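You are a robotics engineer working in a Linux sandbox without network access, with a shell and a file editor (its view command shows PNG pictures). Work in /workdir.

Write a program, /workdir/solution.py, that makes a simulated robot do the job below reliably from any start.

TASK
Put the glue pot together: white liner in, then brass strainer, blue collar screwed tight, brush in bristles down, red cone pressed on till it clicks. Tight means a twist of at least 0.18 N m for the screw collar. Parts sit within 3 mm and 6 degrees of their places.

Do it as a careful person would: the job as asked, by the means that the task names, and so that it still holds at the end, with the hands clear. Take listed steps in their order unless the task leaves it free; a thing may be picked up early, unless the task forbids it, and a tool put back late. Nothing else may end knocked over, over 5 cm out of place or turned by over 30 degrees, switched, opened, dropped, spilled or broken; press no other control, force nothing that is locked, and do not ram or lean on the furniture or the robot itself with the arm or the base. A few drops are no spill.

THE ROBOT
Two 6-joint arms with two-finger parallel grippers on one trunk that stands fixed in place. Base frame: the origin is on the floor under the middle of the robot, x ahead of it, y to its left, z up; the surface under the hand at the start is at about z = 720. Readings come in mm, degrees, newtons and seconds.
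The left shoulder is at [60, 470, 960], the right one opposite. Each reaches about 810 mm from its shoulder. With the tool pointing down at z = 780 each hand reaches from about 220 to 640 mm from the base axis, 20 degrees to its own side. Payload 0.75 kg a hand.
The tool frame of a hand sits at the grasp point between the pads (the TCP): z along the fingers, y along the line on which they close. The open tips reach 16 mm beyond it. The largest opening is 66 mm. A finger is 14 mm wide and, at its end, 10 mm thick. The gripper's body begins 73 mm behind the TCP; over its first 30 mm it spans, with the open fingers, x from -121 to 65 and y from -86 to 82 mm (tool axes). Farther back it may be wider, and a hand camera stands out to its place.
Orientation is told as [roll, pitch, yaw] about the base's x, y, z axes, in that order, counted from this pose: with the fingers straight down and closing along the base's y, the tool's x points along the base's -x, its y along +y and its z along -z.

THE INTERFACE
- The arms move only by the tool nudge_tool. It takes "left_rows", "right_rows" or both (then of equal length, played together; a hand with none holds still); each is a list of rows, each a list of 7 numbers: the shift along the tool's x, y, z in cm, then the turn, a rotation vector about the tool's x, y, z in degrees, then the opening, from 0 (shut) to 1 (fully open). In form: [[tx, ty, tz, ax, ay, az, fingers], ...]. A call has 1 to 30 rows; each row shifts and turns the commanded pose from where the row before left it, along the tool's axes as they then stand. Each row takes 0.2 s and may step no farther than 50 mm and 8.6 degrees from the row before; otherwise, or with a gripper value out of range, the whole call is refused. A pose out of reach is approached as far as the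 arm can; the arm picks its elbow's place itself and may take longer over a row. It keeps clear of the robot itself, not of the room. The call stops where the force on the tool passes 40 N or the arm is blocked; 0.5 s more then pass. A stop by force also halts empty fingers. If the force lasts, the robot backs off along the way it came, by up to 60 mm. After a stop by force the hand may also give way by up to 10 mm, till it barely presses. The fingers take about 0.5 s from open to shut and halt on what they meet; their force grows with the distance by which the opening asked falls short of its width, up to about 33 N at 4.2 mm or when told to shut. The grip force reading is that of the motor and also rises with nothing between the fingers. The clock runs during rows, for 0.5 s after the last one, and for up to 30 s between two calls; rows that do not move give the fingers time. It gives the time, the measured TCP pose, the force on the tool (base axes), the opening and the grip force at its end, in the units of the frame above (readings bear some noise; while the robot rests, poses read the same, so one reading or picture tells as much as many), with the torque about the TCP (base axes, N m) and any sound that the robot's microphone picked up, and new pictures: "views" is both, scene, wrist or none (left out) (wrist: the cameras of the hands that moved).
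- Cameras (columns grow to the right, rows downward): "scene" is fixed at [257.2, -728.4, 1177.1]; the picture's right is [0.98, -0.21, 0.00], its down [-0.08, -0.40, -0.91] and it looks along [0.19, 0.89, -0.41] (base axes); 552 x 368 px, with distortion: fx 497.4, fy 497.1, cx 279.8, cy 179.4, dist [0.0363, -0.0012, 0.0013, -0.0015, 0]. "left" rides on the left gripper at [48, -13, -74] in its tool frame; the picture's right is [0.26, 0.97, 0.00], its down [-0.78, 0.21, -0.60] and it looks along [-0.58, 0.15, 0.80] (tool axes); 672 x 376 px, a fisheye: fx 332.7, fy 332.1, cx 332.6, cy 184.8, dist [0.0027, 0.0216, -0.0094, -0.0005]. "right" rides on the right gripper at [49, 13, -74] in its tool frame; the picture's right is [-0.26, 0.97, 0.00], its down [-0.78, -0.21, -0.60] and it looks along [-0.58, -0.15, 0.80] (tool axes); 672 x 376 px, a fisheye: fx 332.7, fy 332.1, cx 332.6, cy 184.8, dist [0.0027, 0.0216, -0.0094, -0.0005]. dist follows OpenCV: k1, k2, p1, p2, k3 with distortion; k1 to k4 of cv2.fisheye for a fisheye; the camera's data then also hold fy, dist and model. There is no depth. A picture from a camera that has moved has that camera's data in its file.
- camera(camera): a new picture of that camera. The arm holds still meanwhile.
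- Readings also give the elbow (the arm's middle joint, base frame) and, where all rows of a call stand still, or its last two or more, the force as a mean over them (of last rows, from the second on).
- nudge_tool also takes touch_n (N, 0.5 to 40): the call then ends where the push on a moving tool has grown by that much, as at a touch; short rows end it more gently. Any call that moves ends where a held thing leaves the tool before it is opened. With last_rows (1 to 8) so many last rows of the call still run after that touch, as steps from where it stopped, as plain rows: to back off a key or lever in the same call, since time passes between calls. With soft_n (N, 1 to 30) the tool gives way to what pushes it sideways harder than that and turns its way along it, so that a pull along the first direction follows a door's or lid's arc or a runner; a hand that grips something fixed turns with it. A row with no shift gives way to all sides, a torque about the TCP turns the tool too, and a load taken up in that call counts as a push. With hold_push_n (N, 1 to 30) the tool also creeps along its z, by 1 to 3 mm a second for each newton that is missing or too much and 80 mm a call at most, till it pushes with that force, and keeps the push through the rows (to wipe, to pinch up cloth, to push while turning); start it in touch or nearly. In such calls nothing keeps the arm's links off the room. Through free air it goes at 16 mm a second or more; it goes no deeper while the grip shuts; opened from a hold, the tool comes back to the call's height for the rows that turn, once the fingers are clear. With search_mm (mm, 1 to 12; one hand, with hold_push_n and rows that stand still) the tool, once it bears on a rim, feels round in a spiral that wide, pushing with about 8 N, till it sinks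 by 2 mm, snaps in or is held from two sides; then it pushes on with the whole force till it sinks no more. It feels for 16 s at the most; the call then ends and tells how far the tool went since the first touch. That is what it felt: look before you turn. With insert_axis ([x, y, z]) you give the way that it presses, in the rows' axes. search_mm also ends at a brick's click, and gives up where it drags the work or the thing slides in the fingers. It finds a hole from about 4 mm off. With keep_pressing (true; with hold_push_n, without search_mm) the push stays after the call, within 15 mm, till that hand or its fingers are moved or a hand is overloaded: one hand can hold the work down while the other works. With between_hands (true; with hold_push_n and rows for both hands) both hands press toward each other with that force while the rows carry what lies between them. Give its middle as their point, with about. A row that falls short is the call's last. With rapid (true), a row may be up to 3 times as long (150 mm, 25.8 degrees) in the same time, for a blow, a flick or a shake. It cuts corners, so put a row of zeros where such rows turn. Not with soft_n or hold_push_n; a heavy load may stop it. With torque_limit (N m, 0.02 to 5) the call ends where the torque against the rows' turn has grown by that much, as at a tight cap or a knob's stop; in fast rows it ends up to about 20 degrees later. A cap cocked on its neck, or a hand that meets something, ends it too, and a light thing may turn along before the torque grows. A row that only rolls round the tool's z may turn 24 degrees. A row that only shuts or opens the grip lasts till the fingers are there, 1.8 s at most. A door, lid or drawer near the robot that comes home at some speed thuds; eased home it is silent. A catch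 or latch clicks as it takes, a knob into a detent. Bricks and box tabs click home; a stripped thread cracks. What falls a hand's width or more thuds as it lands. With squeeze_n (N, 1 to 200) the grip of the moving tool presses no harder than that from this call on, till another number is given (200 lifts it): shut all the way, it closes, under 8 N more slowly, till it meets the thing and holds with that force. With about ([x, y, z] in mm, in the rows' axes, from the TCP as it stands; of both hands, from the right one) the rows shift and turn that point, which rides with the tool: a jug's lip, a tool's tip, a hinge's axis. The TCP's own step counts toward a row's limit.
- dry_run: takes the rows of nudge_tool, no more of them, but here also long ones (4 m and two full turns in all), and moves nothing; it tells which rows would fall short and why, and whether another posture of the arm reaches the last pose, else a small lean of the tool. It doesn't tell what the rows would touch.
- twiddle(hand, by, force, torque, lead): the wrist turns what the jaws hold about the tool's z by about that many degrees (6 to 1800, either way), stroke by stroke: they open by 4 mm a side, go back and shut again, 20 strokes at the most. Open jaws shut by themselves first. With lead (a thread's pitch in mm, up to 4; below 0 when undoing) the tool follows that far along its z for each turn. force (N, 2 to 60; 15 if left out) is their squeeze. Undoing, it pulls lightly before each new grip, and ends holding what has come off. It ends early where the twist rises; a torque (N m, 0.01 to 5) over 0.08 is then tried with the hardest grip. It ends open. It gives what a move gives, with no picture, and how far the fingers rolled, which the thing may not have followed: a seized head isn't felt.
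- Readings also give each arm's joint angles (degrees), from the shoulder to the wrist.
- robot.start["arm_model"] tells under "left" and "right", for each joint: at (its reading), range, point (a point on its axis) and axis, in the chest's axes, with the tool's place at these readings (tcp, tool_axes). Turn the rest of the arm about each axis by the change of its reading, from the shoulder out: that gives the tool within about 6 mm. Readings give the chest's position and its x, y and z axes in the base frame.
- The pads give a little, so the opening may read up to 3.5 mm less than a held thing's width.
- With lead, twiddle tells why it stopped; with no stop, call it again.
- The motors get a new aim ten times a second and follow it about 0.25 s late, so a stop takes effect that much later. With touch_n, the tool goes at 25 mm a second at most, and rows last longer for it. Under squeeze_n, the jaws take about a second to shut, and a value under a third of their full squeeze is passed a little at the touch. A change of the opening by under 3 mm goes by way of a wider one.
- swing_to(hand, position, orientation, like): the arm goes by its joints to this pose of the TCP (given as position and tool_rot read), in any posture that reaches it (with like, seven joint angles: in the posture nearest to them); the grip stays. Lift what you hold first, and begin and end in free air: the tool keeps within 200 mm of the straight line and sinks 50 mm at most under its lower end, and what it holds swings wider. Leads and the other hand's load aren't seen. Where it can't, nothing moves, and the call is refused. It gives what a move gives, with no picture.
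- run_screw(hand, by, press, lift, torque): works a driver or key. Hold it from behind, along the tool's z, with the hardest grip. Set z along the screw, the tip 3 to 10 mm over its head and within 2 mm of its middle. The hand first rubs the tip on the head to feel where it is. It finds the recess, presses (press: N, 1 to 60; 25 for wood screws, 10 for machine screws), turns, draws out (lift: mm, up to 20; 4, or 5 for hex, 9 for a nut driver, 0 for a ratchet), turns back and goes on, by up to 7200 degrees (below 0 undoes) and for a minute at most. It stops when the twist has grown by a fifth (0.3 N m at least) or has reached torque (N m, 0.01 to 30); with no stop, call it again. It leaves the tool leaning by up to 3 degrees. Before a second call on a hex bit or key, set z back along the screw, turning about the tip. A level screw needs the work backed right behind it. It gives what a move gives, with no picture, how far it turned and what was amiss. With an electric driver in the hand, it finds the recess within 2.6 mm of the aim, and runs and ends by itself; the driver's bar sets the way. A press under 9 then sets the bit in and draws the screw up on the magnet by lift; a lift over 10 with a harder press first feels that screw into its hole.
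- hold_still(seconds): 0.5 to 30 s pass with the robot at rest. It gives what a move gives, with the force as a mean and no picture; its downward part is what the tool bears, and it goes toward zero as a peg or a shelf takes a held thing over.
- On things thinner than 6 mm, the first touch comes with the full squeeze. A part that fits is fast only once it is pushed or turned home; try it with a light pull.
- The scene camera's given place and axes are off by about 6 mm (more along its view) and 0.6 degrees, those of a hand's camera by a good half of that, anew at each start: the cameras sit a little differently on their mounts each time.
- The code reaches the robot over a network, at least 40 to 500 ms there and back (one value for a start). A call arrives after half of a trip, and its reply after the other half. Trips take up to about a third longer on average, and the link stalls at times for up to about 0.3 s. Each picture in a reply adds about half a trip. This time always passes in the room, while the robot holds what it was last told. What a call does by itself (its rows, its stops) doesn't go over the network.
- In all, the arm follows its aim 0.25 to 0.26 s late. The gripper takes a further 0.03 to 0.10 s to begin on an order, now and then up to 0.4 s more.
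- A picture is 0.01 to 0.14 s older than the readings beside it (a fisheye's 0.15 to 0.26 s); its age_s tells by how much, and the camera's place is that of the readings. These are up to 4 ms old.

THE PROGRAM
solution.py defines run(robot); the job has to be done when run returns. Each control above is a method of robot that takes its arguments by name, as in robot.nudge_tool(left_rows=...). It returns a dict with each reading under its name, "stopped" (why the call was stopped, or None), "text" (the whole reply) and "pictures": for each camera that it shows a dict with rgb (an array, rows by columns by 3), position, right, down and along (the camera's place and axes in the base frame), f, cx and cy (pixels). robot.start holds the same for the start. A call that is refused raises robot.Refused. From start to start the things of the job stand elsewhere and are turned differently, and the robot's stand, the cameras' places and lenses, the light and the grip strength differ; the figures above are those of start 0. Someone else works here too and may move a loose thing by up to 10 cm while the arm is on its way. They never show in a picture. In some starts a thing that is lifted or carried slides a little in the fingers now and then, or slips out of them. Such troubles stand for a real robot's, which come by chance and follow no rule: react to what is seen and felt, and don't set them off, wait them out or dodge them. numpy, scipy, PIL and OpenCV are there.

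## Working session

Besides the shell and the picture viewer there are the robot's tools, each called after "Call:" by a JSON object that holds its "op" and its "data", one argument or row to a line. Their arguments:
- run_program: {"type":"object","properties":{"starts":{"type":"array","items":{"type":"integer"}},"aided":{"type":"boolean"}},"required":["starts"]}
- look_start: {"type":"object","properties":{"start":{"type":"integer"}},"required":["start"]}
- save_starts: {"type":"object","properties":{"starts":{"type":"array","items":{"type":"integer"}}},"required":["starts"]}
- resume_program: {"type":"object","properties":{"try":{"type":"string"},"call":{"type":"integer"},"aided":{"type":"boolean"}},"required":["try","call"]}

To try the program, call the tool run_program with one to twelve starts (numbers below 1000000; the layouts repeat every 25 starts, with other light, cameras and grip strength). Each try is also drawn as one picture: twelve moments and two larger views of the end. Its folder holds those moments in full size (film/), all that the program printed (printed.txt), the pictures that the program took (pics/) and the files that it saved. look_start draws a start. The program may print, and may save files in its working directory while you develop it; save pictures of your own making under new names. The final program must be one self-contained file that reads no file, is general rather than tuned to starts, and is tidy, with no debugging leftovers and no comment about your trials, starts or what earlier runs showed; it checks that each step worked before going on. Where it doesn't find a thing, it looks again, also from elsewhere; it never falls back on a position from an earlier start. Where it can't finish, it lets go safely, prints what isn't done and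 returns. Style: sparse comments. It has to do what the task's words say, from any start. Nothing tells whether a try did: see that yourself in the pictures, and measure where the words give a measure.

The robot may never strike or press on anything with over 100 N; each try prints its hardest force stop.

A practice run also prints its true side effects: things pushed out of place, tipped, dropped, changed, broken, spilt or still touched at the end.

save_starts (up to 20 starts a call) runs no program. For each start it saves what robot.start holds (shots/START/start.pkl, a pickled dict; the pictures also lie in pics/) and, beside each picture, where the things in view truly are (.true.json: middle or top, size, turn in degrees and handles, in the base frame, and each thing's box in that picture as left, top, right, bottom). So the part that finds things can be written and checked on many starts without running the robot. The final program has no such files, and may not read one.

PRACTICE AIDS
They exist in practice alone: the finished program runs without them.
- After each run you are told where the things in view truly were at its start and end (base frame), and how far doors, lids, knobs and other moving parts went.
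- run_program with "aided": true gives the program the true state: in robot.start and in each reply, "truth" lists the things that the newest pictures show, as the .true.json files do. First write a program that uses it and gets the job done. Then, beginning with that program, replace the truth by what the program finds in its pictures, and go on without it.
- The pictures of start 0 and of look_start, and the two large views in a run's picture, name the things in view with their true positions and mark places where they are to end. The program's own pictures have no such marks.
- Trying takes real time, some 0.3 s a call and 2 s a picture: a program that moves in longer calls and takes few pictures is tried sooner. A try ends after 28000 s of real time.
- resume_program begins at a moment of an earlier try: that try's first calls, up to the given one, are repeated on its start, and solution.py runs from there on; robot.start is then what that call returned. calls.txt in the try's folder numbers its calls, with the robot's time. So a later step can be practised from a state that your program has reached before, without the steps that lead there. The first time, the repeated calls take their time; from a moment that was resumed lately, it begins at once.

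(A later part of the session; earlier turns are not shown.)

View /workdir/ends_049.png

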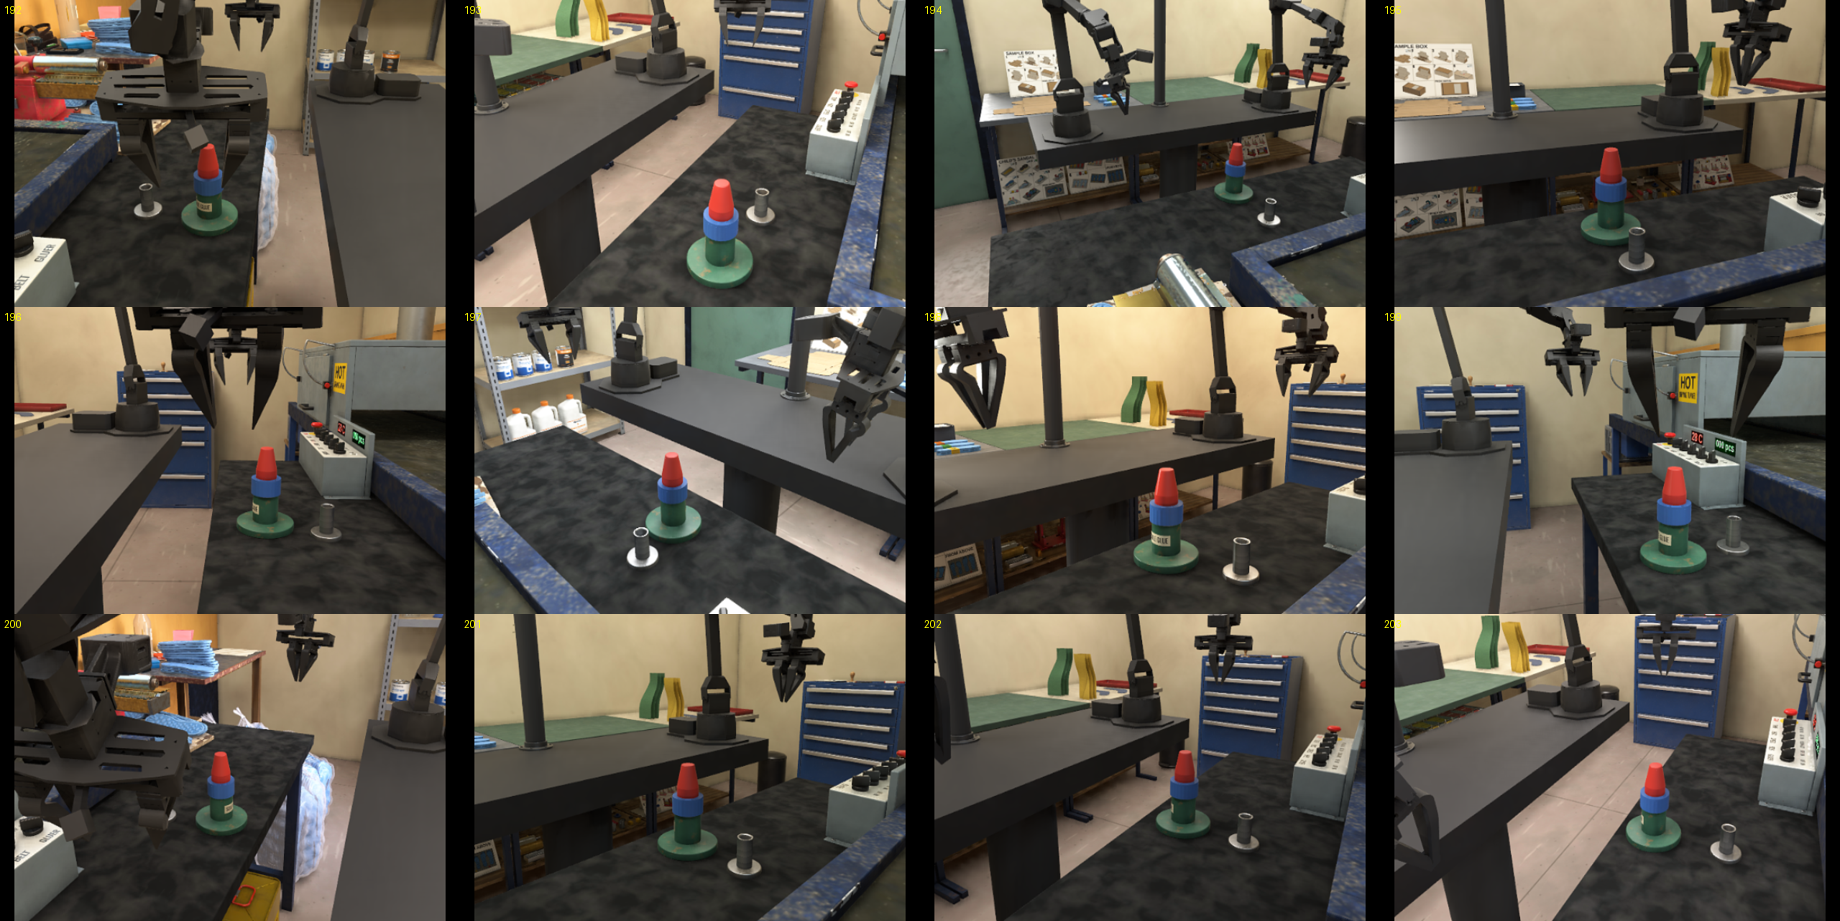

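Call:
{"op": "run_program", "data": {
  "starts": [204,205,206,207,208,209,210,211,212,213,214,215]
}}

```text
start 204: the program ran to its end; ended at 551 s after 190 calls; force stops 0; side effects: none; picture: runs/050_start204/film.png
truly, at the start (base frame, mm): glue pot middle [454.0, 47.0, 759.0], turned -94.0 degrees; liner middle [462.0, 161.0, 755.0], turned -113.0 degrees; strainer middle [596.0, 161.0, 755.0], turned -115.0 degrees; pot brush middle [517.0, -145.0, 777.0], turned 45.0 degrees; screw collar middle [435.0, -138.0, 740.0], turned 122.0 degrees; cone cap middle [585.0, -34.0, 748.0], turned -73.0 degrees; brush holder middle [592.0, 40.0, 749.0], turned -90.0 degrees; gluer switch middle [682.0, 305.0, 831.0], turned to -45.0 degrees (shut -45.0, open 45.0); belt switch middle [682.0, 362.0, 831.0], turned to -45.0 degrees (shut -45.0, open 45.0); belt speed dial middle [682.0, 419.0, 831.0], turned to -45.0 degrees (shut -45.0, open 45.0)
truly, at the end (base frame, mm): glue pot middle [455.0, 47.0, 759.0], turned -94.0 degrees; screw collar middle [455.0, 47.0, 810.0], turned 163.0 degrees; cone cap middle [455.0, 47.0, 849.0], turned -61.0 degrees; belt switch middle [682.0, 362.0, 831.0], turned to -45.0 degrees (shut -45.0, open 45.0); belt speed dial middle [682.0, 419.0, 831.0], turned to -45.0 degrees (shut -45.0, open 45.0); gluer switch middle [682.0, 305.0, 831.0], turned to -45.0 degrees (shut -45.0, open 45.0); heater switch middle [682.0, 476.0, 831.0], turned to -45.0 degrees (shut -45.0, open 45.0); temperature dial middle [682.0, 533.0, 831.0], turned to 0.0 degrees (shut -45.0, open 45.0)
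truly, parts that move: gluer switch turns from -45 (shut) to 45 (open) degrees: -45 at the start, -45 to -45 on the way, -45 at the end; belt switch turns from -45 (shut) to 45 (open) degrees: -45 at the start, -45 to -45 on the way, -45 at the end; belt speed dial turns from -45 (shut) to 45 (open) degrees: -45 at the start, -45 to -45 on the way, -45 at the end; heater switch turns from -45 (shut) to 45 (open) degrees: -45 at the start, -45 to -45 on the way, -45 at the end; temperature dial turns from -45 (shut) to 45 (open) degrees: 0 at the start, 0 to 0 on the way, 0 at the end
The glue pot is put together.

start 205: the program ran to its end; ended at 570 s after 197 calls; force stops 0; side effects: none; picture: runs/050_start205/film.png
truly, at the start (base frame, mm): glue pot middle [508.0, 117.0, 759.0], turned 163.0 degrees; liner middle [341.0, 175.0, 755.0], turned -153.0 degrees; strainer middle [356.0, -169.0, 755.0], turned 49.0 degrees; pot brush middle [429.0, -87.0, 777.0], turned -6.0 degrees; screw collar middle [341.0, 34.0, 740.0], turned 172.0 degrees; cone cap middle [317.0, -47.0, 748.0], turned 164.0 degrees; gluer switch middle [582.0, 255.0, 831.0], turned to -45.0 degrees (shut -45.0, open 45.0); brush holder middle [492.0, -10.0, 749.0], turned -90.0 degrees; belt switch middle [582.0, 312.0, 831.0], turned to -45.0 degrees (shut -45.0, open 45.0); belt speed dial middle [582.0, 369.0, 831.0], turned to -45.0 degrees (shut -45.0, open 45.0)
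truly, at the end (base frame, mm): glue pot middle [509.0, 116.0, 759.0], turned 162.0 degrees; screw collar middle [509.0, 116.0, 810.0], turned -118.0 degrees; cone cap middle [509.0, 116.0, 849.0], turned -176.0 degrees; heater switch middle [582.0, 426.0, 831.0], turned to -45.0 degrees (shut -45.0, open 45.0); belt speed dial middle [582.0, 369.0, 831.0], turned to -45.0 degrees (shut -45.0, open 45.0); temperature dial middle [582.0, 483.0, 831.0], turned to 0.0 degrees (shut -45.0, open 45.0); belt switch middle [582.0, 312.0, 831.0], turned to -45.0 degrees (shut -45.0, open 45.0); gluer switch middle [582.0, 255.0, 831.0], turned to -45.0 degrees (shut -45.0, open 45.0)
truly, parts that move: gluer switch turns from -45 (shut) to 45 (open) degrees: -45 at the start, -45 to -45 on the way, -45 at the end; belt switch turns from -45 (shut) to 45 (open) degrees: -45 at the start, -45 to -45 on the way, -45 at the end; belt speed dial turns from -45 (shut) to 45 (open) degrees: -45 at the start, -45 to -45 on the way, -45 at the end; heater switch turns from -45 (shut) to 45 (open) degrees: -45 at the start, -45 to -45 on the way, -45 at the end; temperature dial turns from -45 (shut) to 45 (open) degrees: 0 at the start, 0 to 0 on the way, 0 at the end
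The glue pot is put together.

start 206: the program ran to its end; ended at 552 s after 188 calls; force stops 0; side effects: none; picture: runs/050_start206/film.png
truly, at the start (base frame, mm): glue pot middle [403.0, 88.0, 759.0], turned -106.0 degrees; liner middle [422.0, 307.0, 755.0], turned -93.0 degrees; strainer middle [536.0, 210.0, 755.0], turned -38.0 degrees; pot brush middle [553.0, 15.0, 777.0], turned -25.0 degrees; screw collar middle [445.0, -53.0, 740.0], turned 86.0 degrees; cone cap middle [482.0, -151.0, 748.0], turned -166.0 degrees; gluer switch middle [632.0, 355.0, 831.0], turned to -45.0 degrees (shut -45.0, open 45.0); belt switch middle [632.0, 412.0, 831.0], turned to -45.0 degrees (shut -45.0, open 45.0); belt speed dial middle [632.0, 469.0, 831.0], turned to -45.0 degrees (shut -45.0, open 45.0); heater switch middle [632.0, 526.0, 831.0], turned to -45.0 degrees (shut -45.0, open 45.0); temperature dial middle [632.0, 583.0, 831.0], turned to 0.0 degrees (shut -45.0, open 45.0); brush holder middle [542.0, 90.0, 749.0], turned -90.0 degrees
truly, at the end (base frame, mm): glue pot middle [404.0, 88.0, 759.0], turned -106.0 degrees; screw collar middle [404.0, 88.0, 810.0], turned 78.0 degrees; cone cap middle [404.0, 88.0, 849.0], turned 125.0 degrees; belt switch middle [632.0, 412.0, 831.0], turned to -45.0 degrees (shut -45.0, open 45.0); gluer switch middle [632.0, 355.0, 831.0], turned to -45.0 degrees (shut -45.0, open 45.0); belt speed dial middle [632.0, 469.0, 831.0], turned to -45.0 degrees (shut -45.0, open 45.0); heater switch middle [632.0, 526.0, 831.0], turned to -45.0 degrees (shut -45.0, open 45.0); temperature dial middle [632.0, 583.0, 831.0], turned to 0.0 degrees (shut -45.0, open 45.0); brush holder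 middle [542.0, 90.0, 749.0], turned -90.0 degrees
truly, parts that move: gluer switch turns from -45 (shut) to 45 (open) degrees: -45 at the start, -45 to -45 on the way, -45 at the end; belt switch turns from -45 (shut) to 45 (open) degrees: -45 at the start, -45 to -45 on the way, -45 at the end; belt speed dial turns from -45 (shut) to 45 (open) degrees: -45 at the start, -45 to -45 on the way, -45 at the end; heater switch turns from -45 (shut) to 45 (open) degrees: -45 at the start, -45 to -45 on the way, -45 at the end; temperature dial turns from -45 (shut) to 45 (open) degrees: 0 at the start, 0 to 0 on the way, 0 at the end
The glue pot is put together.

start 207: the program ran to its end; ended at 500 s after 187 calls; force stops 0; side effects: none; picture: runs/050_start207/film.png
truly, at the start (base frame, mm): glue pot middle [420.0, 196.0, 759.0], turned -17.0 degrees; liner middle [550.0, 284.0, 755.0], turned 135.0 degrees; strainer middle [471.0, 42.0, 755.0], turned -49.0 degrees; pot brush middle [534.0, -60.0, 777.0], turned 150.0 degrees; screw collar middle [402.0, -106.0, 740.0], turned 15.0 degrees; cone cap middle [391.0, 2.0, 748.0], turned 55.0 degrees; brush holder middle [542.0, 140.0, 749.0], turned -90.0 degrees; gluer switch middle [632.0, 405.0, 831.0], turned to -45.0 degrees (shut -45.0, open 45.0); belt switch middle [632.0, 462.0, 831.0], turned to -45.0 degrees (shut -45.0, open 45.0)
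truly, at the end (base frame, mm): glue pot middle [421.0, 195.0, 759.0], turned -17.0 degrees; screw collar middle [421.0, 195.0, 810.0], turned 176.0 degrees; cone cap middle [421.0, 195.0, 849.0], turned 65.0 degrees; belt speed dial middle [632.0, 519.0, 831.0], turned to -45.0 degrees (shut -45.0, open 45.0); belt switch middle [632.0, 462.0, 831.0], turned to -45.0 degrees (shut -45.0, open 45.0); heater switch middle [632.0, 576.0, 831.0], turned to -45.0 degrees (shut -45.0, open 45.0); gluer switch middle [632.0, 405.0, 831.0], turned to -45.0 degrees (shut -45.0, open 45.0); temperature dial middle [632.0, 633.0, 831.0], turned to 0.0 degrees (shut -45.0, open 45.0)
truly, parts that move: gluer switch turns from -45 (shut) to 45 (open) degrees: -45 at the start, -45 to -45 on the way, -45 at the end; belt switch turns from -45 (shut) to 45 (open) degrees: -45 at the start, -45 to -45 on the way, -45 at the end; belt speed dial turns from -45 (shut) to 45 (open) degrees: -45 at the start, -45 to -45 on the way, -45 at the end; heater switch turns from -45 (shut) to 45 (open) degrees: -45 at the start, -45 to -45 on the way, -45 at the end; temperature dial turns from -45 (shut) to 45 (open) degrees: 0 at the start, 0 to 0 on the way, 0 at the end; glue roller turns from 0 (shut) to 360 (open) degrees: 0 at the start, 0 to 0 on the way, 0 at the end
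The glue pot is put together.

start 208: the program ran to its end; ended at 593 s after 202 calls; force stops 0; side effects: none; picture: runs/050_start208/film.png
truly, at the start (base frame, mm): glue pot middle [486.0, -71.0, 759.0], turned -2.0 degrees; liner middle [488.0, 180.0, 755.0], turned 74.0 degrees; strainer middle [581.0, 76.0, 755.0], turned 62.0 degrees; pot brush middle [498.0, 108.0, 777.0], turned 3.0 degrees; screw collar middle [502.0, -270.0, 740.0], turned 59.0 degrees; cone cap middle [613.0, -88.0, 748.0], turned -78.0 degrees; brush holder middle [592.0, -10.0, 749.0], turned -90.0 degrees; temperature dial middle [682.0, 483.0, 831.0], turned to 0.0 degrees (shut -45.0, open 45.0)
truly, at the end (base frame, mm): glue pot middle [487.0, -68.0, 759.0], turned -4.0 degrees; screw collar middle [487.0, -68.0, 810.0], turned 69.0 degrees; cone cap middle [487.0, -68.0, 849.0], turned -78.0 degrees; belt speed dial middle [682.0, 369.0, 831.0], turned to -45.0 degrees (shut -45.0, open 45.0); heater switch middle [682.0, 426.0, 831.0], turned to -45.0 degrees (shut -45.0, open 45.0); belt switch middle [682.0, 312.0, 831.0], turned to -45.0 degrees (shut -45.0, open 45.0); temperature dial middle [682.0, 483.0, 831.0], turned to 0.0 degrees (shut -45.0, open 45.0); gluer switch middle [682.0, 255.0, 831.0], turned to -45.0 degrees (shut -45.0, open 45.0)
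truly, parts that move: temperature dial turns from -45 (shut) to 45 (open) degrees: 0 at the start, 0 to 0 on the way, 0 at the end; belt switch turns from -45 (shut) to 45 (open) degrees: -45 at the start, -45 to -45 on the way, -45 at the end; gluer switch turns from -45 (shut) to 45 (open) degrees: -45 at the start, -45 to -45 on the way, -45 at the end; belt speed dial turns from -45 (shut) to 45 (open) degrees: -45 at the start, -45 to -45 on the way, -45 at the end; heater switch turns from -45 (shut) to 45 (open) degrees: -45 at the start, -45 to -45 on the way, -45 at the end
With the liner: the liner has moved.
The glue pot is put together.

start 209: the program ran to its end; ended at 650 s after 227 calls; force stops 0; side effects: none; picture: runs/050_start209/film.png
truly, at the start (base frame, mm): glue pot middle [504.0, 66.0, 759.0], turned -106.0 degrees; liner middle [639.0, 135.0, 755.0], turned 29.0 degrees; strainer middle [595.0, 219.0, 755.0], turned -155.0 degrees; pot brush middle [471.0, 268.0, 777.0], turned -166.0 degrees; screw collar middle [496.0, -144.0, 740.0], turned 108.0 degrees; cone cap middle [619.0, -107.0, 748.0], turned -1.0 degrees; brush holder middle [642.0, 40.0, 749.0], turned -90.0 degrees; gluer switch middle [732.0, 305.0, 831.0], turned to -45.0 degrees (shut -45.0, open 45.0); belt switch middle [732.0, 362.0, 831.0], turned to -45.0 degrees (shut -45.0, open 45.0)
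truly, at the end (base frame, mm): glue pot middle [482.0, 78.0, 759.0], turned -105.0 degrees; screw collar middle [482.0, 78.0, 810.0], turned 147.0 degrees; cone cap middle [482.0, 78.0, 849.0], turned 42.0 degrees; belt switch middle [732.0, 362.0, 831.0], turned to -45.0 degrees (shut -45.0, open 45.0); belt speed dial middle [732.0, 419.0, 831.0], turned to -45.0 degrees (shut -45.0, open 45.0); gluer switch middle [732.0, 305.0, 831.0], turned to -45.0 degrees (shut -45.0, open 45.0); heater switch middle [732.0, 476.0, 831.0], turned to -45.0 degrees (shut -45.0, open 45.0); temperature dial middle [732.0, 533.0, 831.0], turned to 0.0 degrees (shut -45.0, open 45.0)
truly, parts that move: gluer switch turns from -45 (shut) to 45 (open) degrees: -45 at the start, -45 to -45 on the way, -45 at the end; belt switch turns from -45 (shut) to 45 (open) degrees: -45 at the start, -45 to -45 on the way, -45 at the end; belt speed dial turns from -45 (shut) to 45 (open) degrees: -45 at the start, -45 to -45 on the way, -45 at the end; heater switch turns from -45 (shut) to 45 (open) degrees: -45 at the start, -45 to -45 on the way, -45 at the end; temperature dial turns from -45 (shut) to 45 (open) degrees: 0 at the start, 0 to 0 on the way, 0 at the end
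With the collar: the collar has moved.
The glue pot is put together.

start 210: the program ran to its end; ended at 544 s after 175 calls; force stops 0; side effects: none; picture: runs/050_start210/film.png
truly, at the start (base frame, mm): glue pot middle [415.0, 55.0, 759.0], turned -2.0 degrees; liner middle [417.0, 226.0, 755.0], turned 117.0 degrees; strainer middle [521.0, 180.0, 755.0], turned 134.0 degrees; pot brush middle [554.0, -132.0, 777.0], turned 132.0 degrees; screw collar middle [446.0, -150.0, 740.0], turned -42.0 degrees; cone cap middle [386.0, -61.0, 748.0], turned 29.0 degrees; gluer switch middle [632.0, 305.0, 831.0], turned to -45.0 degrees (shut -45.0, open 45.0); belt switch middle [632.0, 362.0, 831.0], turned to -45.0 degrees (shut -45.0, open 45.0); brush holder middle [542.0, 40.0, 749.0], turned -90.0 degrees; belt speed dial middle [632.0, 419.0, 831.0], turned to -45.0 degrees (shut -45.0, open 45.0)
truly, at the end (base frame, mm): glue pot middle [415.0, 54.0, 759.0], turned -3.0 degrees; screw collar middle [415.0, 54.0, 810.0], turned -75.0 degrees; cone cap middle [415.0, 54.0, 849.0], turned -13.0 degrees; belt switch middle [632.0, 362.0, 831.0], turned to -45.0 degrees (shut -45.0, open 45.0); belt speed dial middle [632.0, 419.0, 831.0], turned to -45.0 degrees (shut -45.0, open 45.0); gluer switch middle [632.0, 305.0, 831.0], turned to -45.0 degrees (shut -45.0, open 45.0); heater switch middle [632.0, 476.0, 831.0], turned to -45.0 degrees (shut -45.0, open 45.0); temperature dial middle [632.0, 533.0, 831.0], turned to 0.0 degrees (shut -45.0, open 45.0)
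truly, parts that move: gluer switch turns from -45 (shut) to 45 (open) degrees: -45 at the start, -45 to -45 on the way, -45 at the end; belt switch turns from -45 (shut) to 45 (open) degrees: -45 at the start, -45 to -45 on the way, -45 at the end; belt speed dial turns from -45 (shut) to 45 (open) degrees: -45 at the start, -45 to -45 on the way, -45 at the end; heater switch turns from -45 (shut) to 45 (open) degrees: -45 at the start, -45 to -45 on the way, -45 at the end; temperature dial turns from -45 (shut) to 45 (open) degrees: 0 at the start, 0 to 0 on the way, 0 at the end
The glue pot is put together.

start 211: the program ran to its end; ended at 548 s after 182 calls; force stops 0; side effects: none; picture: runs/050_start211/film.png
truly, at the start (base frame, mm): glue pot middle [379.0, -77.0, 759.0], turned -100.0 degrees; liner middle [459.0, 164.0, 755.0], turned 119.0 degrees; strainer middle [453.0, 51.0, 755.0], turned 101.0 degrees; pot brush middle [503.0, -78.0, 785.0], turned 73.0 degrees; screw collar middle [384.0, -217.0, 740.0], turned -94.0 degrees; cone cap middle [506.0, -253.0, 748.0], turned 42.0 degrees; brush holder middle [498.0, -56.0, 749.0], turned -99.0 degrees; gluer switch middle [632.0, 205.0, 831.0], turned to -45.0 degrees (shut -45.0, open 45.0)
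truly, at the end (base frame, mm): glue pot middle [379.0, -76.0, 759.0], turned -101.0 degrees; screw collar middle [379.0, -76.0, 810.0], turned -103.0 degrees; cone cap middle [379.0, -76.0, 849.0], turned 62.0 degrees; heater switch middle [632.0, 376.0, 831.0], turned to -45.0 degrees (shut -45.0, open 45.0); belt speed dial middle [632.0, 319.0, 831.0], turned to -45.0 degrees (shut -45.0, open 45.0); temperature dial middle [632.0, 433.0, 831.0], turned to 0.0 degrees (shut -45.0, open 45.0); belt switch middle [632.0, 262.0, 831.0], turned to -45.0 degrees (shut -45.0, open 45.0); gluer switch middle [632.0, 205.0, 831.0], turned to -45.0 degrees (shut -45.0, open 45.0); brush holder middle [498.0, -56.0, 749.0], turned -99.0 degrees
truly, parts that move: gluer switch turns from -45 (shut) to 45 (open) degrees: -45 at the start, -45 to -45 on the way, -45 at the end; belt speed dial turns from -45 (shut) to 45 (open) degrees: -45 at the start, -45 to -45 on the way, -45 at the end; belt switch turns from -45 (shut) to 45 (open) degrees: -45 at the start, -45 to -45 on the way, -45 at the end; heater switch turns from -45 (shut) to 45 (open) degrees: -45 at the start, -45 to -45 on the way, -45 at the end; temperature dial turns from -45 (shut) to 45 (open) degrees: 0 at the start, 0 to 0 on the way, 0 at the end
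With the liner: the liner has moved.
The glue pot is put together.

start 212: the program ran to its end; ended at 617 s after 208 calls; force stops 0; side effects: none; picture: runs/050_start212/film.png
truly, at the start (base frame, mm): glue pot middle [467.0, -6.0, 759.0], turned -106.0 degrees; liner middle [481.0, 158.0, 755.0], turned -24.0 degrees; strainer middle [583.0, 196.0, 755.0], turned 139.0 degrees; pot brush middle [600.0, -32.0, 777.0], turned 35.0 degrees; screw collar middle [472.0, -217.0, 740.0], turned 86.0 degrees; cone cap middle [581.0, -179.0, 748.0], turned -62.0 degrees; brush holder middle [605.0, 8.0, 749.0], turned -95.0 degrees; gluer switch middle [682.0, 255.0, 831.0], turned to -45.0 degrees (shut -45.0, open 45.0); belt switch middle [682.0, 312.0, 831.0], turned to -45.0 degrees (shut -45.0, open 45.0)
truly, at the end (base frame, mm): glue pot middle [445.0, -28.0, 759.0], turned -107.0 degrees; screw collar middle [445.0, -28.0, 810.0], turned 98.0 degrees; cone cap middle [445.0, -28.0, 849.0], turned -53.0 degrees; belt speed dial middle [682.0, 369.0, 831.0], turned to -45.0 degrees (shut -45.0, open 45.0); heater switch middle [682.0, 426.0, 831.0], turned to -45.0 degrees (shut -45.0, open 45.0); belt switch middle [682.0, 312.0, 831.0], turned to -45.0 degrees (shut -45.0, open 45.0); temperature dial middle [682.0, 483.0, 831.0], turned to 0.0 degrees (shut -45.0, open 45.0); gluer switch middle [682.0, 255.0, 831.0], turned to -45.0 degrees (shut -45.0, open 45.0)
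truly, parts that move: gluer switch turns from -45 (shut) to 45 (open) degrees: -45 at the start, -45 to -45 on the way, -45 at the end; belt switch turns from -45 (shut) to 45 (open) degrees: -45 at the start, -45 to -45 on the way, -45 at the end; belt speed dial turns from -45 (shut) to 45 (open) degrees: -45 at the start, -45 to -45 on the way, -45 at the end; heater switch turns from -45 (shut) to 45 (open) degrees: -45 at the start, -45 to -45 on the way, -45 at the end; temperature dial turns from -45 (shut) to 45 (open) degrees: 0 at the start, 0 to 0 on the way, 0 at the end
With the collar: something is in the way of the right hand.
The glue pot is put together.

start 213: the program ran to its end; ended at 599 s after 202 calls; force stops 0; side effects: none; picture: runs/050_start213/film.png
truly, at the start (base frame, mm): glue pot middle [476.0, 47.0, 759.0], turned -94.0 degrees; liner middle [436.0, 242.0, 755.0], turned -155.0 degrees; strainer middle [584.0, 164.0, 755.0], turned -106.0 degrees; pot brush middle [472.0, 155.0, 777.0], turned 0.0 degrees; screw collar middle [431.0, -171.0, 740.0], turned -91.0 degrees; cone cap middle [586.0, -199.0, 748.0], turned -96.0 degrees; brush holder middle [592.0, 40.0, 749.0], turned -90.0 degrees; gluer switch middle [682.0, 305.0, 831.0], turned to -45.0 degrees (shut -45.0, open 45.0); belt switch middle [682.0, 362.0, 831.0], turned to -45.0 degrees (shut -45.0, open 45.0); belt speed dial middle [682.0, 419.0, 831.0], turned to -45.0 degrees (shut -45.0, open 45.0)
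truly, at the end (base frame, mm): glue pot middle [470.0, 50.0, 759.0], turned -94.0 degrees; screw collar middle [470.0, 50.0, 810.0], turned 42.0 degrees; cone cap middle [470.0, 50.0, 849.0], turned -35.0 degrees; belt switch middle [682.0, 362.0, 831.0], turned to -45.0 degrees (shut -45.0, open 45.0); belt speed dial middle [682.0, 419.0, 831.0], turned to -45.0 degrees (shut -45.0, open 45.0); gluer switch middle [682.0, 305.0, 831.0], turned to -45.0 degrees (shut -45.0, open 45.0); heater switch middle [682.0, 476.0, 831.0], turned to -45.0 degrees (shut -45.0, open 45.0); temperature dial middle [682.0, 533.0, 831.0], turned to 0.0 degrees (shut -45.0, open 45.0)
truly, parts that move: gluer switch turns from -45 (shut) to 45 (open) degrees: -45 at the start, -45 to -45 on the way, -45 at the end; belt switch turns from -45 (shut) to 45 (open) degrees: -45 at the start, -45 to -45 on the way, -45 at the end; belt speed dial turns from -45 (shut) to 45 (open) degrees: -45 at the start, -45 to -45 on the way, -45 at the end; heater switch turns from -45 (shut) to 45 (open) degrees: -45 at the start, -45 to -45 on the way, -45 at the end; temperature dial turns from -45 (shut) to 45 (open) degrees: 0 at the start, 0 to 0 on the way, 0 at the end
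The glue pot is put together.

start 214: the program ran to its end; ended at 578 s after 184 calls; force stops 0; side effects: none; picture: runs/050_start214/film.png
truly, at the start (base frame, mm): glue pot middle [361.0, 79.0, 759.0], turned -171.0 degrees; liner middle [486.0, 218.0, 755.0], turned 165.0 degrees; strainer middle [478.0, 133.0, 755.0], turned 102.0 degrees; pot brush middle [367.0, 210.0, 777.0], turned -137.0 degrees; screw collar middle [357.0, -144.0, 740.0], turned -137.0 degrees; cone cap middle [436.0, -58.0, 748.0], turned 162.0 degrees; brush holder middle [492.0, 40.0, 749.0], turned -90.0 degrees; gluer switch middle [582.0, 305.0, 831.0], turned to -45.0 degrees (shut -45.0, open 45.0); belt switch middle [582.0, 362.0, 831.0], turned to -45.0 degrees (shut -45.0, open 45.0); belt speed dial middle [582.0, 419.0, 831.0], turned to -45.0 degrees (shut -45.0, open 45.0); heater switch middle [582.0, 476.0, 831.0], turned to -45.0 degrees (shut -45.0, open 45.0)
truly, at the end (base frame, mm): glue pot middle [362.0, 79.0, 759.0], turned -172.0 degrees; screw collar middle [362.0, 79.0, 810.0], turned -86.0 degrees; cone cap middle [362.0, 79.0, 849.0], turned -169.0 degrees; belt switch middle [582.0, 362.0, 831.0], turned to -45.0 degrees (shut -45.0, open 45.0); belt speed dial middle [582.0, 419.0, 831.0], turned to -45.0 degrees (shut -45.0, open 45.0); gluer switch middle [582.0, 305.0, 831.0], turned to -45.0 degrees (shut -45.0, open 45.0); heater switch middle [582.0, 476.0, 831.0], turned to -45.0 degrees (shut -45.0, open 45.0); temperature dial middle [582.0, 533.0, 831.0], turned to 0.0 degrees (shut -45.0, open 45.0); brush holder middle [492.0, 40.0, 749.0], turned -90.0 degrees
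truly, parts that move: gluer switch turns from -45 (shut) to 45 (open) degrees: -45 at the start, -45 to -45 on the way, -45 at the end; belt switch turns from -45 (shut) to 45 (open) degrees: -45 at the start, -45 to -45 on the way, -45 at the end; belt speed dial turns from -45 (shut) to 45 (open) degrees: -45 at the start, -45 to -45 on the way, -45 at the end; heater switch turns from -45 (shut) to 45 (open) degrees: -45 at the start, -45 to -45 on the way, -45 at the end; temperature dial turns from -45 (shut) to 45 (open) degrees: 0 at the start, 0 to 0 on the way, 0 at the end
With the cone: the cone has moved.
The glue pot is put together.

start 215: the program ran to its end; ended at 543 s after 196 calls; force stops 0; side effects: none; picture: runs/050_start215/film.png
truly, at the start (base frame, mm): glue pot middle [448.0, -17.0, 759.0], turned -88.0 degrees; liner middle [590.0, 127.0, 755.0], turned -74.0 degrees; strainer middle [438.0, 125.0, 755.0], turned 103.0 degrees; pot brush middle [476.0, -227.0, 777.0], turned -162.0 degrees; screw collar middle [417.0, -144.0, 740.0], turned -99.0 degrees; cone cap middle [600.0, -196.0, 748.0], turned 180.0 degrees; brush holder middle [592.0, -10.0, 749.0], turned -90.0 degrees; gluer switch middle [682.0, 255.0, 831.0], turned to -45.0 degrees (shut -45.0, open 45.0); belt switch middle [682.0, 312.0, 831.0], turned to -45.0 degrees (shut -45.0, open 45.0)
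truly, at the end (base frame, mm): glue pot middle [437.0, -21.0, 759.0], turned -91.0 degrees; screw collar middle [437.0, -21.0, 810.0], turned 140.0 degrees; cone cap middle [437.0, -21.0, 849.0], turned -157.0 degrees; belt speed dial middle [682.0, 369.0, 831.0], turned to -45.0 degrees (shut -45.0, open 45.0); belt switch middle [682.0, 312.0, 831.0], turned to -45.0 degrees (shut -45.0, open 45.0); heater switch middle [682.0, 426.0, 831.0], turned to -45.0 degrees (shut -45.0, open 45.0); gluer switch middle [682.0, 255.0, 831.0], turned to -45.0 degrees (shut -45.0, open 45.0); temperature dial middle [682.0, 483.0, 831.0], turned to 0.0 degrees (shut -45.0, open 45.0)
truly, parts that move: gluer switch turns from -45 (shut) to 45 (open) degrees: -45 at the start, -45 to -45 on the way, -45 at the end; belt switch turns from -45 (shut) to 45 (open) degrees: -45 at the start, -45 to -45 on the way, -45 at the end; belt speed dial turns from -45 (shut) to 45 (open) degrees: -45 at the start, -45 to -45 on the way, -45 at the end; heater switch turns from -45 (shut) to 45 (open) degrees: -45 at the start, -45 to -45 on the way, -45 at the end; temperature dial turns from -45 (shut) to 45 (open) degrees: 0 at the start, 0 to 0 on the way, 0 at the end
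The glue pot is put together.
```

```bash
cd /workdir && cat src/g_job.py
```

```text
class Job:
    """The steps of the job. Each reads from the world's state what is to be done, so any can be tried again."""

    def __init__(self, robot):
        self.rig = Rig(robot)
        self.world, self.planner = self.rig.world, Planner(self.rig)
        self.start = {camera: View(camera, picture) for camera, picture in robot.start["pictures"].items()}
        self.turned, self.resists = 0.0, False
        self.lost, self.tries = None, 0

    def survey(self):
        """Finds the things, the table, and each hand's camera against its fingers."""
        rig, world, scene = self.rig, self.world, self.start["scene"]
        world.absorb([scene, *(self.start[hand] for hand in HANDS)])
        charted = [scene]
        for hand, arm in sorted(rig.arms.items(), key=lambda item: item[1].side * item[1].position[1]):
            views, openings = [self.start[hand]], [arm.opening]
            for opening, (x, y, z), heading, tilt in ((53, (330, 300, 1050), 0, -35), (38, (370, 200, 990), -40, 0)):
                arm.grip = opening / 66
                with suppress(Trouble):
                    rig.travel(hand, np.array([x, y * arm.side, z]), leaning(heading * arm.side, tilt))
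                views += rig.pictures(hand)
                openings.append(arm.opening)
            world.see_fingers(hand, [copy(view) for view in views], openings)
            world.absorb(views[1:], SHAPES)
            arm.grip = 1.0
            with suppress(Trouble):
                self.stand_by(hand)
            charted += views[1:] + rig.look(hand, wanted=SHAPES)
        if "pot" not in world.nodes:
            self.find("pot")
        scene.eye, scene.axes, _ = world.pose("scene camera")
        world.chart = Chart(world.pose("table")[0][2])
        world.chart.add(charted, rig.obstacles())

    def stand_by(self, hand):
        """Takes the hand out of the way, with its camera on the pot or else on the middle of the table."""
        side = self.rig.arms[hand].side
        pot = self.world.pose("pot")[0] if "pot" in self.world.nodes else PATCHES.mean(0)
        position = np.array([360, side * max(370, side * pot[1] + 300), 990])
        towards = pot + 50 * UP - position
        tilt = np.clip(np.arctan2(np.hypot(*towards[:2]) + 60, 60 - towards[2]) / RAD - 38, 0, 25)
        if np.linalg.norm(self.world.pose(hand)[0] - position) > 40:
            self.rig.travel(hand, position, leaning(bearing(towards), tilt))

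    def spot(self, name, *cameras):
        """Looks for a thing, and for any part that it may have knocked over."""
        world, views = self.world, self.rig.look(*cameras, wanted=[name])
        for part in ORDER:
            if part != name and world.carrier(part) == "table" and not world.shows(part):
                world.seek(views, part)
        return views

    def overlook(self, place):
        """Takes a hand's camera over a place on the table, and returns that hand."""
        rig, world = self.rig, self.world
        hand = min(HANDS, key=lambda hand: (world.carried_by(hand), -rig.arms[hand].side * place[1]))
        frame = leaning(bearing(place - rig.arms[hand].chain.shoulder), 0)
        self.stand_by(other(hand))
        rig.travel(hand, rig.within_reach(hand, place + frame @ [90, 0, -230], frame), frame)
        return hand

    def find(self, name):
        """Looks for a thing from where the hands are, and then over one patch of the table after another."""
        self.lost = None
        if name != "pot":
            self.world.forget(name)
            self.world.upset.add(name)
        self.spot(name, *HANDS, "scene")
        last = min((arm.position for arm in self.rig.arms.values()), key=lambda position: position[2])
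        patches = sorted(PATCHES, key=lambda patch: np.linalg.norm(patch - last))
        while not self.world.shows(name):
            if not patches:
                raise GiveUp(f"the {name} is nowhere to be seen")
            with suppress(Trouble):
                self.spot(name, self.overlook(patches.pop(0)), "scene")

    def reconsider(self, name):
        """Looks at a thing for which no way was found, and at its surroundings, each time from another side."""
        rig, world = self.rig, self.world
        hand = self.overlook(world.pose(name)[0] + rot([0, 0, 140 * self.tries]) @ [40, 0, 0])
        world.chart.add(self.spot(name, hand), rig.obstacles())
        if not world.shows(name):
            self.lost = name

    def expect(self, name, place, *cameras, axis=UP):
        """Makes sure that a thing still is about where and how it was."""
        rig, world = self.rig, self.world
        rig.look(*cameras, wanted=[name])
        if not world.shows(cameras[0]):
            world.unsettle()
        if not (world.shows(name) and world.shows(cameras[0])):
            rig.look(*HANDS, "scene", wanted=[name])
        if not world.shows(name):
            self.lost = name
            raise Trouble(f"the {name} does not show")
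        base, frame, _ = world.pose(name)
        if np.linalg.norm(base - place) > 15 or angle(frame[:, 2], axis) > 20:
            raise Trouble(f"the {name} has moved")

    def has_slipped(self, name):
        return self.rig.arms[self.world.carrier(name)].opening < 0.5 * PARTS[name].width

    def has_swung(self, name, held):
        return angle(held[1], self.held(name)[1]) > 15

    def check_hold(self, name):
        if self.has_slipped(name):
            raise Trouble(f"the {name} has slipped out")

    def recover(self):
        """Gets the hands free after a step has failed, and lets what has fallen come to rest."""
        rig, world = self.rig, self.world
        for hand, arm in rig.arms.items():
            for name in filter(self.has_slipped, world.carried_by(hand)):
                world.forget(name)
                arm.grip = 1.0
                rig.play(hand, arm.rest(25))
            rig.withdraw(hand)

    def miss(self, hand, pose, point):
        """How far a point of the tool is off its goal, across and in height, and how far the tool leans."""
        (position, frame), (at, axes, _) = pose, self.world.pose(hand)
        miss = position + frame @ point - at - axes @ point
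        return np.array([np.hypot(*miss[:2]), abs(miss[2]), np.hypot(*rotvec(frame @ axes.T)[:2])])

    def settle(self, hand, goal, point, tolerance, look):
        """Corrects the hand until this point of the tool is over its goal, and about as high."""
        for attempt in range(8):
            allowed = (tolerance + 0.2 * attempt) * np.array([1, 3, 0.8])
            self.rig.hop(hand, *goal())
            miss = self.miss(hand, goal(), point)
            if attempt and miss[1] > 10:
                raise Trouble(f"something is in the way of the {hand} hand")
            if (miss < allowed).all():
                look()
                if (self.miss(hand, goal(), point) < allowed + [0.3, 1, 0.2]).all():
                    return
        raise Trouble(f"the {hand} hand does not settle")

    def seize(self, name, hand, held, near):
        """Comes down on the thing, square to the line on which the fingers close, and shuts them on it."""
        rig, world = self.rig, self.world
        (base, frame, _), way = world.pose(name), UP - near[2, 1] * near[:, 1]

        def goal(height):
            foot, axes, _ = world.pose(name)
            return holding_pose(held, foot + height * way / way[2], axes[:, 2], near)

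        def look():
            self.expect(name, base, hand, axis=frame[:, 2])

        self.stand_by(other(hand))
        top = max((SHAPES[part].hull @ world.pose(part)[1][2]).max() + world.pose(part)[0][2]
                  for part in [name, *world.carried_by(name)])
        above = top + 18 - goal(0)[0][2] - near[2] @ GRIP
        rig.arms[hand].grip = wide_open(name) / 66
        position, axes = goal(above + 20)
        rig.travel(hand, rig.within_reach(hand, position - 70 * axes[:, 2] * [1, 1, 0], axes), axes)
        look()
        self.settle(hand, lambda: goal(above), GRIP, 1.5, look)
        rig.shift(hand, *goal(0))
        look()
        rig.play(hand, rig.arms[hand].rest(1))  # a fresh reading, since the arm sags while it waits
        for _ in range(2):
            across, height, _ = self.miss(hand, goal(0), GRIP)
            if (across > 2.2 or height > 3) and max(across, height) < 8:
                rig.hop(hand, *goal(0))
        if max(self.miss(hand, goal(0), GRIP)[:2]) > 6:
            raise Trouble(f"the fingers do not get round the {name}")
        rig.grip(hand, 0)
        if not 0.6 * PARTS[name].width < rig.arms[hand].opening < PARTS[name].width + 9:
            rig.grip(hand, wide_open(name))
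            raise Trouble(f"the fingers have missed the {name}")

    def pick(self, name, hand, held, near):
        self.seize(name, hand, held, near)
        self.world.hand_over(name, hand, [1.5, 1, 1.5, 1.5, 2, 1.5])
        self.rig.rise(hand, 25)
        self.rig.look(hand)

    def let_go(self, name, hand):
        self.rig.grip(hand, wide_open(name))
        self.rig.withdraw(hand)

    def put_down(self, name, hand):
        """Sets a held part down in a free place: by sight, or by feel if it does not show in the hand."""
        rig, world = self.rig, self.world

        def goal(height):
            return holding_pose(self.held(name), base + height * UP, axis, near)

        for _ in range(3):
            held = self.held(name)
            (base, axis), near = self.planner.stopover(name, hand, held)
            rig.travel(hand, *goal(50))
            rig.look(hand)
            self.check_hold(name)
            if not self.has_swung(name, held):
                break
        if world.shows(name):
            self.settle(hand, lambda: goal(5), self.held(name)[0], 3, lambda: None)
        rig.press(hand, 4, 8 if world.shows(name) else 70)
        self.check_hold(name)
        world.set_down(name, *world.pose(name)[:2], 4)
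        self.let_go(name, hand)
        rig.look(hand, wanted=[name])

    def held(self, name):
        node = self.world.nodes[name]
        return node.base, node.frame[:, 2]

    def seating(self, name):
        """How far the part is above its seat and off the pot's axis, and how far it leans."""
        base, frame, _ = self.world.relative(name, "pot")
        middle = base + 0.6 * SHAPES[name].height * frame[:, 2]
        return base[2] - PARTS[name].seat, np.hypot(*middle[:2]), angle(frame[:, 2], UP)

    def sink(self, name, hand):
        """Lets the part down into the pot, and feels its way where it is held up."""
        before, feel = np.inf, {}
        for force in (5, 6, 7, 7, 7):
            height = self.seating(name)[0]
            stuck = height > before - 3
            if height < 14 or (stuck and feel):
                return
            before, feel = height, {"search_mm": min(4 + self.tries, 8)} if stuck else {}
            self.rig.press(hand, force, height, **feel)

    def insert(self, name, hand, near):
        rig, world, part = self.rig, self.world, PARTS[name]
        place, held = world.pose("pot")[0], self.held(name)

        def goal(height):
            base, frame, _ = world.pose("pot")
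            return holding_pose(self.held(name), base + height * frame[:, 2], frame[:, 2], near)

        def look():
            self.check_hold(name)
            self.expect("pot", place, hand, other(hand))
            if not world.shows(name):
                self.lost = name
                raise Trouble(f"the {name} does not show in the hand")
            if self.has_swung(name, held):
                raise Trouble(f"the {name} has swung in the fingers")

        def settle(height, tolerance):
            self.settle(hand, lambda: goal(height), self.held(name)[0], tolerance, look)

        self.stand_by(other(hand))
        rig.travel(hand, *goal(part.mouth + 30))
        look()
        settle(part.mouth + 7, 2 if name == "cone" else 1.1)
        if name == "brush":
            rig.shift(hand, *goal(part.seat + 22))
            settle(part.seat + 2.5, 0.7)
        elif name == "cone":
            rig.shift(hand, *goal(part.seat + 34))
            settle(part.seat + 14, 0.9)
            rig.press(hand, 5, 16)
        else:
            self.sink(name, hand)
        look()
        height, offset, _ = self.seating(name)
        if height > 0.75 * (part.mouth - part.seat) or offset > 10:
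            rig.shift(hand, *goal(part.mouth + 15))
            world.loosen(name, [2] * 6)
            raise Trouble(f"the {name} does not go in")
        loose = {"collar": THREAD, "cone": 1.5}.get(name, 0)
        world.put(name, "pot", (part.seat + loose) * UP, np.eye(3),
                  [2, 2, 1, 0.3, 0.3, 0.1] if name == "brush" else [0.8, 0.8, 1.5, 0.7, 0.7, 0.1])
        self.let_go(name, hand)

    def deliver(self, name):
        hand = self.world.carrier(name)
        self.check_hold(name)
        cost, near = self.planner.at_pot(name, hand, self.held(name))
        if cost < np.inf:
            self.insert(name, hand, near)
        else:
            self.put_down(name, hand)

    def slide_pot(self):
        """Slides the pot to where a hand can stand straight over it."""
        rig, world, spared = self.rig, self.world, self.world.stack()
        name, base = "collar" if "collar" in spared else "pot", world.pose("pot")[0]
        way = self.planner.pot_place() - base
        costs = sum(self.planner.costs(name, (world.pose(name)[0] + shift, UP), spared) for shift in (0, way))
        hand, held, near = self.planner.choose(name, costs, spared)
        self.seize(name, hand, held, near)
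        position, axes, _ = world.pose(hand)
        try:
            rig.shift(hand, position + way, axes, 4)
        finally:
            world.set_down("pot", base + world.pose(hand)[0] - position, np.eye(3), 4)
            self.let_go(name, hand)
        self.expect("pot", base + way, hand, other(hand))

    def hover(self, hand, point, height, frame, tolerance):
        """Brings this point of the tool onto the pot's axis, this high above the pot's foot."""
        place = self.world.pose("pot")[0]

        def goal(higher=0):
            return self.world.pose("pot")[0] + (height + higher) * UP - frame @ point, frame

        def look():
            self.expect("pot", place, hand, other(hand))

        self.stand_by(other(hand))
        self.rig.travel(hand, self.rig.within_reach(hand, *goal(15)), frame)
        self.settle(hand, goal, point, tolerance, look)
        return goal

    def stroke(self, hand, undo):
        """Turns the collar by most of a turn while pressing the pot down. Returns the twist that it then bears."""
        rig, world, arm = self.rig, self.world, self.rig.arms[hand]
        top = PARTS["collar"].seat + self.seating("collar")[0] + SHOULDER
        middle = arm.chain.senses[5] * arm.chain.posture(world.pose("pot")[0] + top * UP, DOWN)[5]
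        heading = middle + (-160 if undo else 160)
        arm.grip = 1.0
        goal = self.hover(hand, np.array([0, 0, 16]), top + 7, leaning(heading, 0), 1.0)
        rig.shift(hand, *goal(-28))
        rig.grip(hand, 0)
        before, twists = arm.q[5], [0.0]
        try:
            if abs(arm.opening - PARTS["collar"].width) > 5:
                raise Trouble("the fingers have missed the collar")
            if undo:
                rig.roll(hand, -min(self.turned + 40, 300), 8, hold_push_n=3)
            else:
                quick = np.clip(850 - self.turned, 0, 300)
                stop = quick and rig.roll(hand, quick, 10, hold_push_n=8, torque_limit=0.2)
                stop = stop or (quick < 300 and rig.roll(hand, 300 - quick, 4, hold_push_n=8, torque_limit=0.2))
                while stop and len(twists) < 16 and twists[-1] < 0.4:
                    rig.roll(hand, 1, 0.5, hold_push_n=8)
                    twists.append(arm.twist)
        finally:
            turn = arm.chain.senses[5] * (arm.q[5] - before)
            self.turned = max(0.0, self.turned + turn)
            world.nodes["collar"].base[2] -= PITCH * turn / 360
            world.loosen("collar", [0.2, 0.2, 1, 0.5, 0.5, 0])
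            world.loosen("pot", [1.5, 1.5, 0, 0, 0, 0])
            self.let_go("collar", hand)
        return max(twists[-1] - 0.1, np.mean(twists[-3:]))

    def tighten(self, hand):
        """Tells whether the collar is down and tight, or else goes on with it. If it resists early, it is undone."""
        height, _, lean = self.inspect("collar")
        if self.resists and height < 2.5 and lean < 4:
            return True
        if height > THREAD + 5 or lean > 12:
            self.retake("collar")
        else:
            self.resists = self.stroke(hand, undo=self.resists) > 0.27
        return False

    def retake(self, name):
        self.tries += 1
        (base, frame, _), spared = self.world.pose(name), self.world.stack()
        costs = self.planner.costs(name) + self.planner.costs(name, (base, frame[:, 2]), spared)
        self.pick(name, *self.planner.choose(name, costs, spared))

    def push_home(self, name, force):
        """Presses on the part's top with the fingertips."""
        rig, world, shape = self.rig, self.world, SHAPES[name]
        pot, top = world.pose("pot")[0], PARTS[name].seat + self.seating(name)[0] + shape.height
        poses = [(hand, leaning(bearing(pot - arm.chain.shoulder), tilt))
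                 for tilt in range(0, 50, 10) for hand, arm in rig.arms.items()]
        hand, frame = min(poses, key=lambda pose: rig.strain(pose[0], pot + (top + 20) * UP, pose[1], 20)
                          + angle(pose[1][:, 2], -UP))
        rig.arms[hand].grip = (10 if name == "cone" else 2 * shape.radius - 12) / 66
        self.hover(hand, np.array([3 + 5 * (frame[2, 0] < -0.1), 0, 16]), top + 7, frame, 1.2)
        rig.press(hand, force, 30)
        world.loosen(name, [0.5, 0.5, 3, 1, 1, 0])
        rig.rise(hand, 30)

    def inspect(self, name):
        """Looks at a part on the pot, if need be with both hands out of the way."""
        rig, world = self.rig, self.world
        rig.look(*HANDS, wanted=["pot", name])
        if not world.shows(name):
            for hand in HANDS:
                self.stand_by(hand)
            rig.look(*HANDS, "scene", wanted=["pot", name])
        if not world.shows(name):
            self.lost = name
            raise Trouble(f"the {name} does not show on the pot")
        return self.seating(name)

    def seat(self, name):
        """Checks a part on the pot, and mends what is amiss. Tells whether nothing was."""
        height, offset, lean = self.inspect(name)
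        sits = abs(height) < 2.2 and offset < min(1.7 + 0.3 * self.tries, 2.6) and lean < 4
        if sits and (name != "cone" or self.rig.latched):
            return True
        if name == "brush" or lean > 15 or (self.tries > 2 and height > 8):
            self.retake(name)
        else:
            self.tries += 1
            self.push_home(name, min(12 + 4 * self.tries, 28) if name == "cone" else 8)
        return False

    def advance(self, name):
        """Takes the next step with a part, and tells whether it now sits as it should."""
        world = self.world
        for thing in ("pot", *ORDER):
            if (hand := world.carrier(thing)) in HANDS and (thing != name or thing == self.lost):
                self.put_down(thing, hand)
            if thing not in world.nodes or thing == self.lost:
                self.find(thing)
        carrier = world.carrier(name)
        hand = self.planner.upright_hand(world.pose("pot")[0], 7 if carrier == "pot" else 0)
        if carrier in HANDS:
            self.deliver(name)
        elif name == "collar" and not hand:
            self.slide_pot()
        elif carrier == "table" and self.tries > 1:
            self.pick(*self.planner.other_pickup(name))
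        elif carrier == "table":
            self.pick(name, *self.planner.pickup(name))
        else:
            return self.tighten(hand) if name == "collar" else self.seat(name)
        return False

    def fit(self, name):
        self.tries, self.rig.latched, failure = 0, False, None
        for _ in range(30):
            try:
                if failure:
                    self.recover()
                if isinstance(failure, NoWay):
                    self.reconsider(failure.thing)
                failure = None
                if self.advance(name):
                    return
            except Trouble as trouble:
                print(f"With the {name}: {trouble}.")
                self.tries, failure = self.tries + 1, trouble
            if self.tries > 8:
                break
        raise GiveUp(f"the {name} does not get into its place")

    def leave(self, hand):
        """Puts down what the hand still holds, and takes it clear."""
        self.recover()
        for name in self.world.carried_by(hand):
            self.put_down(name, hand)
        self.stand_by(hand)


def run(robot):
    job, left = Job(robot), list(ORDER)
    try:
        job.survey()
        while left:
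            job.fit(left[0])
            left.pop(0)
    except Exception as reason:
        print(f"Giving up: {reason}.")
    for hand in sorted(HANDS, key=lambda hand: job.world.pose(hand)[0][2]):
        try:
            job.leave(hand)
        except Exception as reason:
            print(f"The {hand} hand is not clear: {reason}.")
    print("Not done: " + ", ".join(left) + "." if left else "The glue pot is put together.")
```

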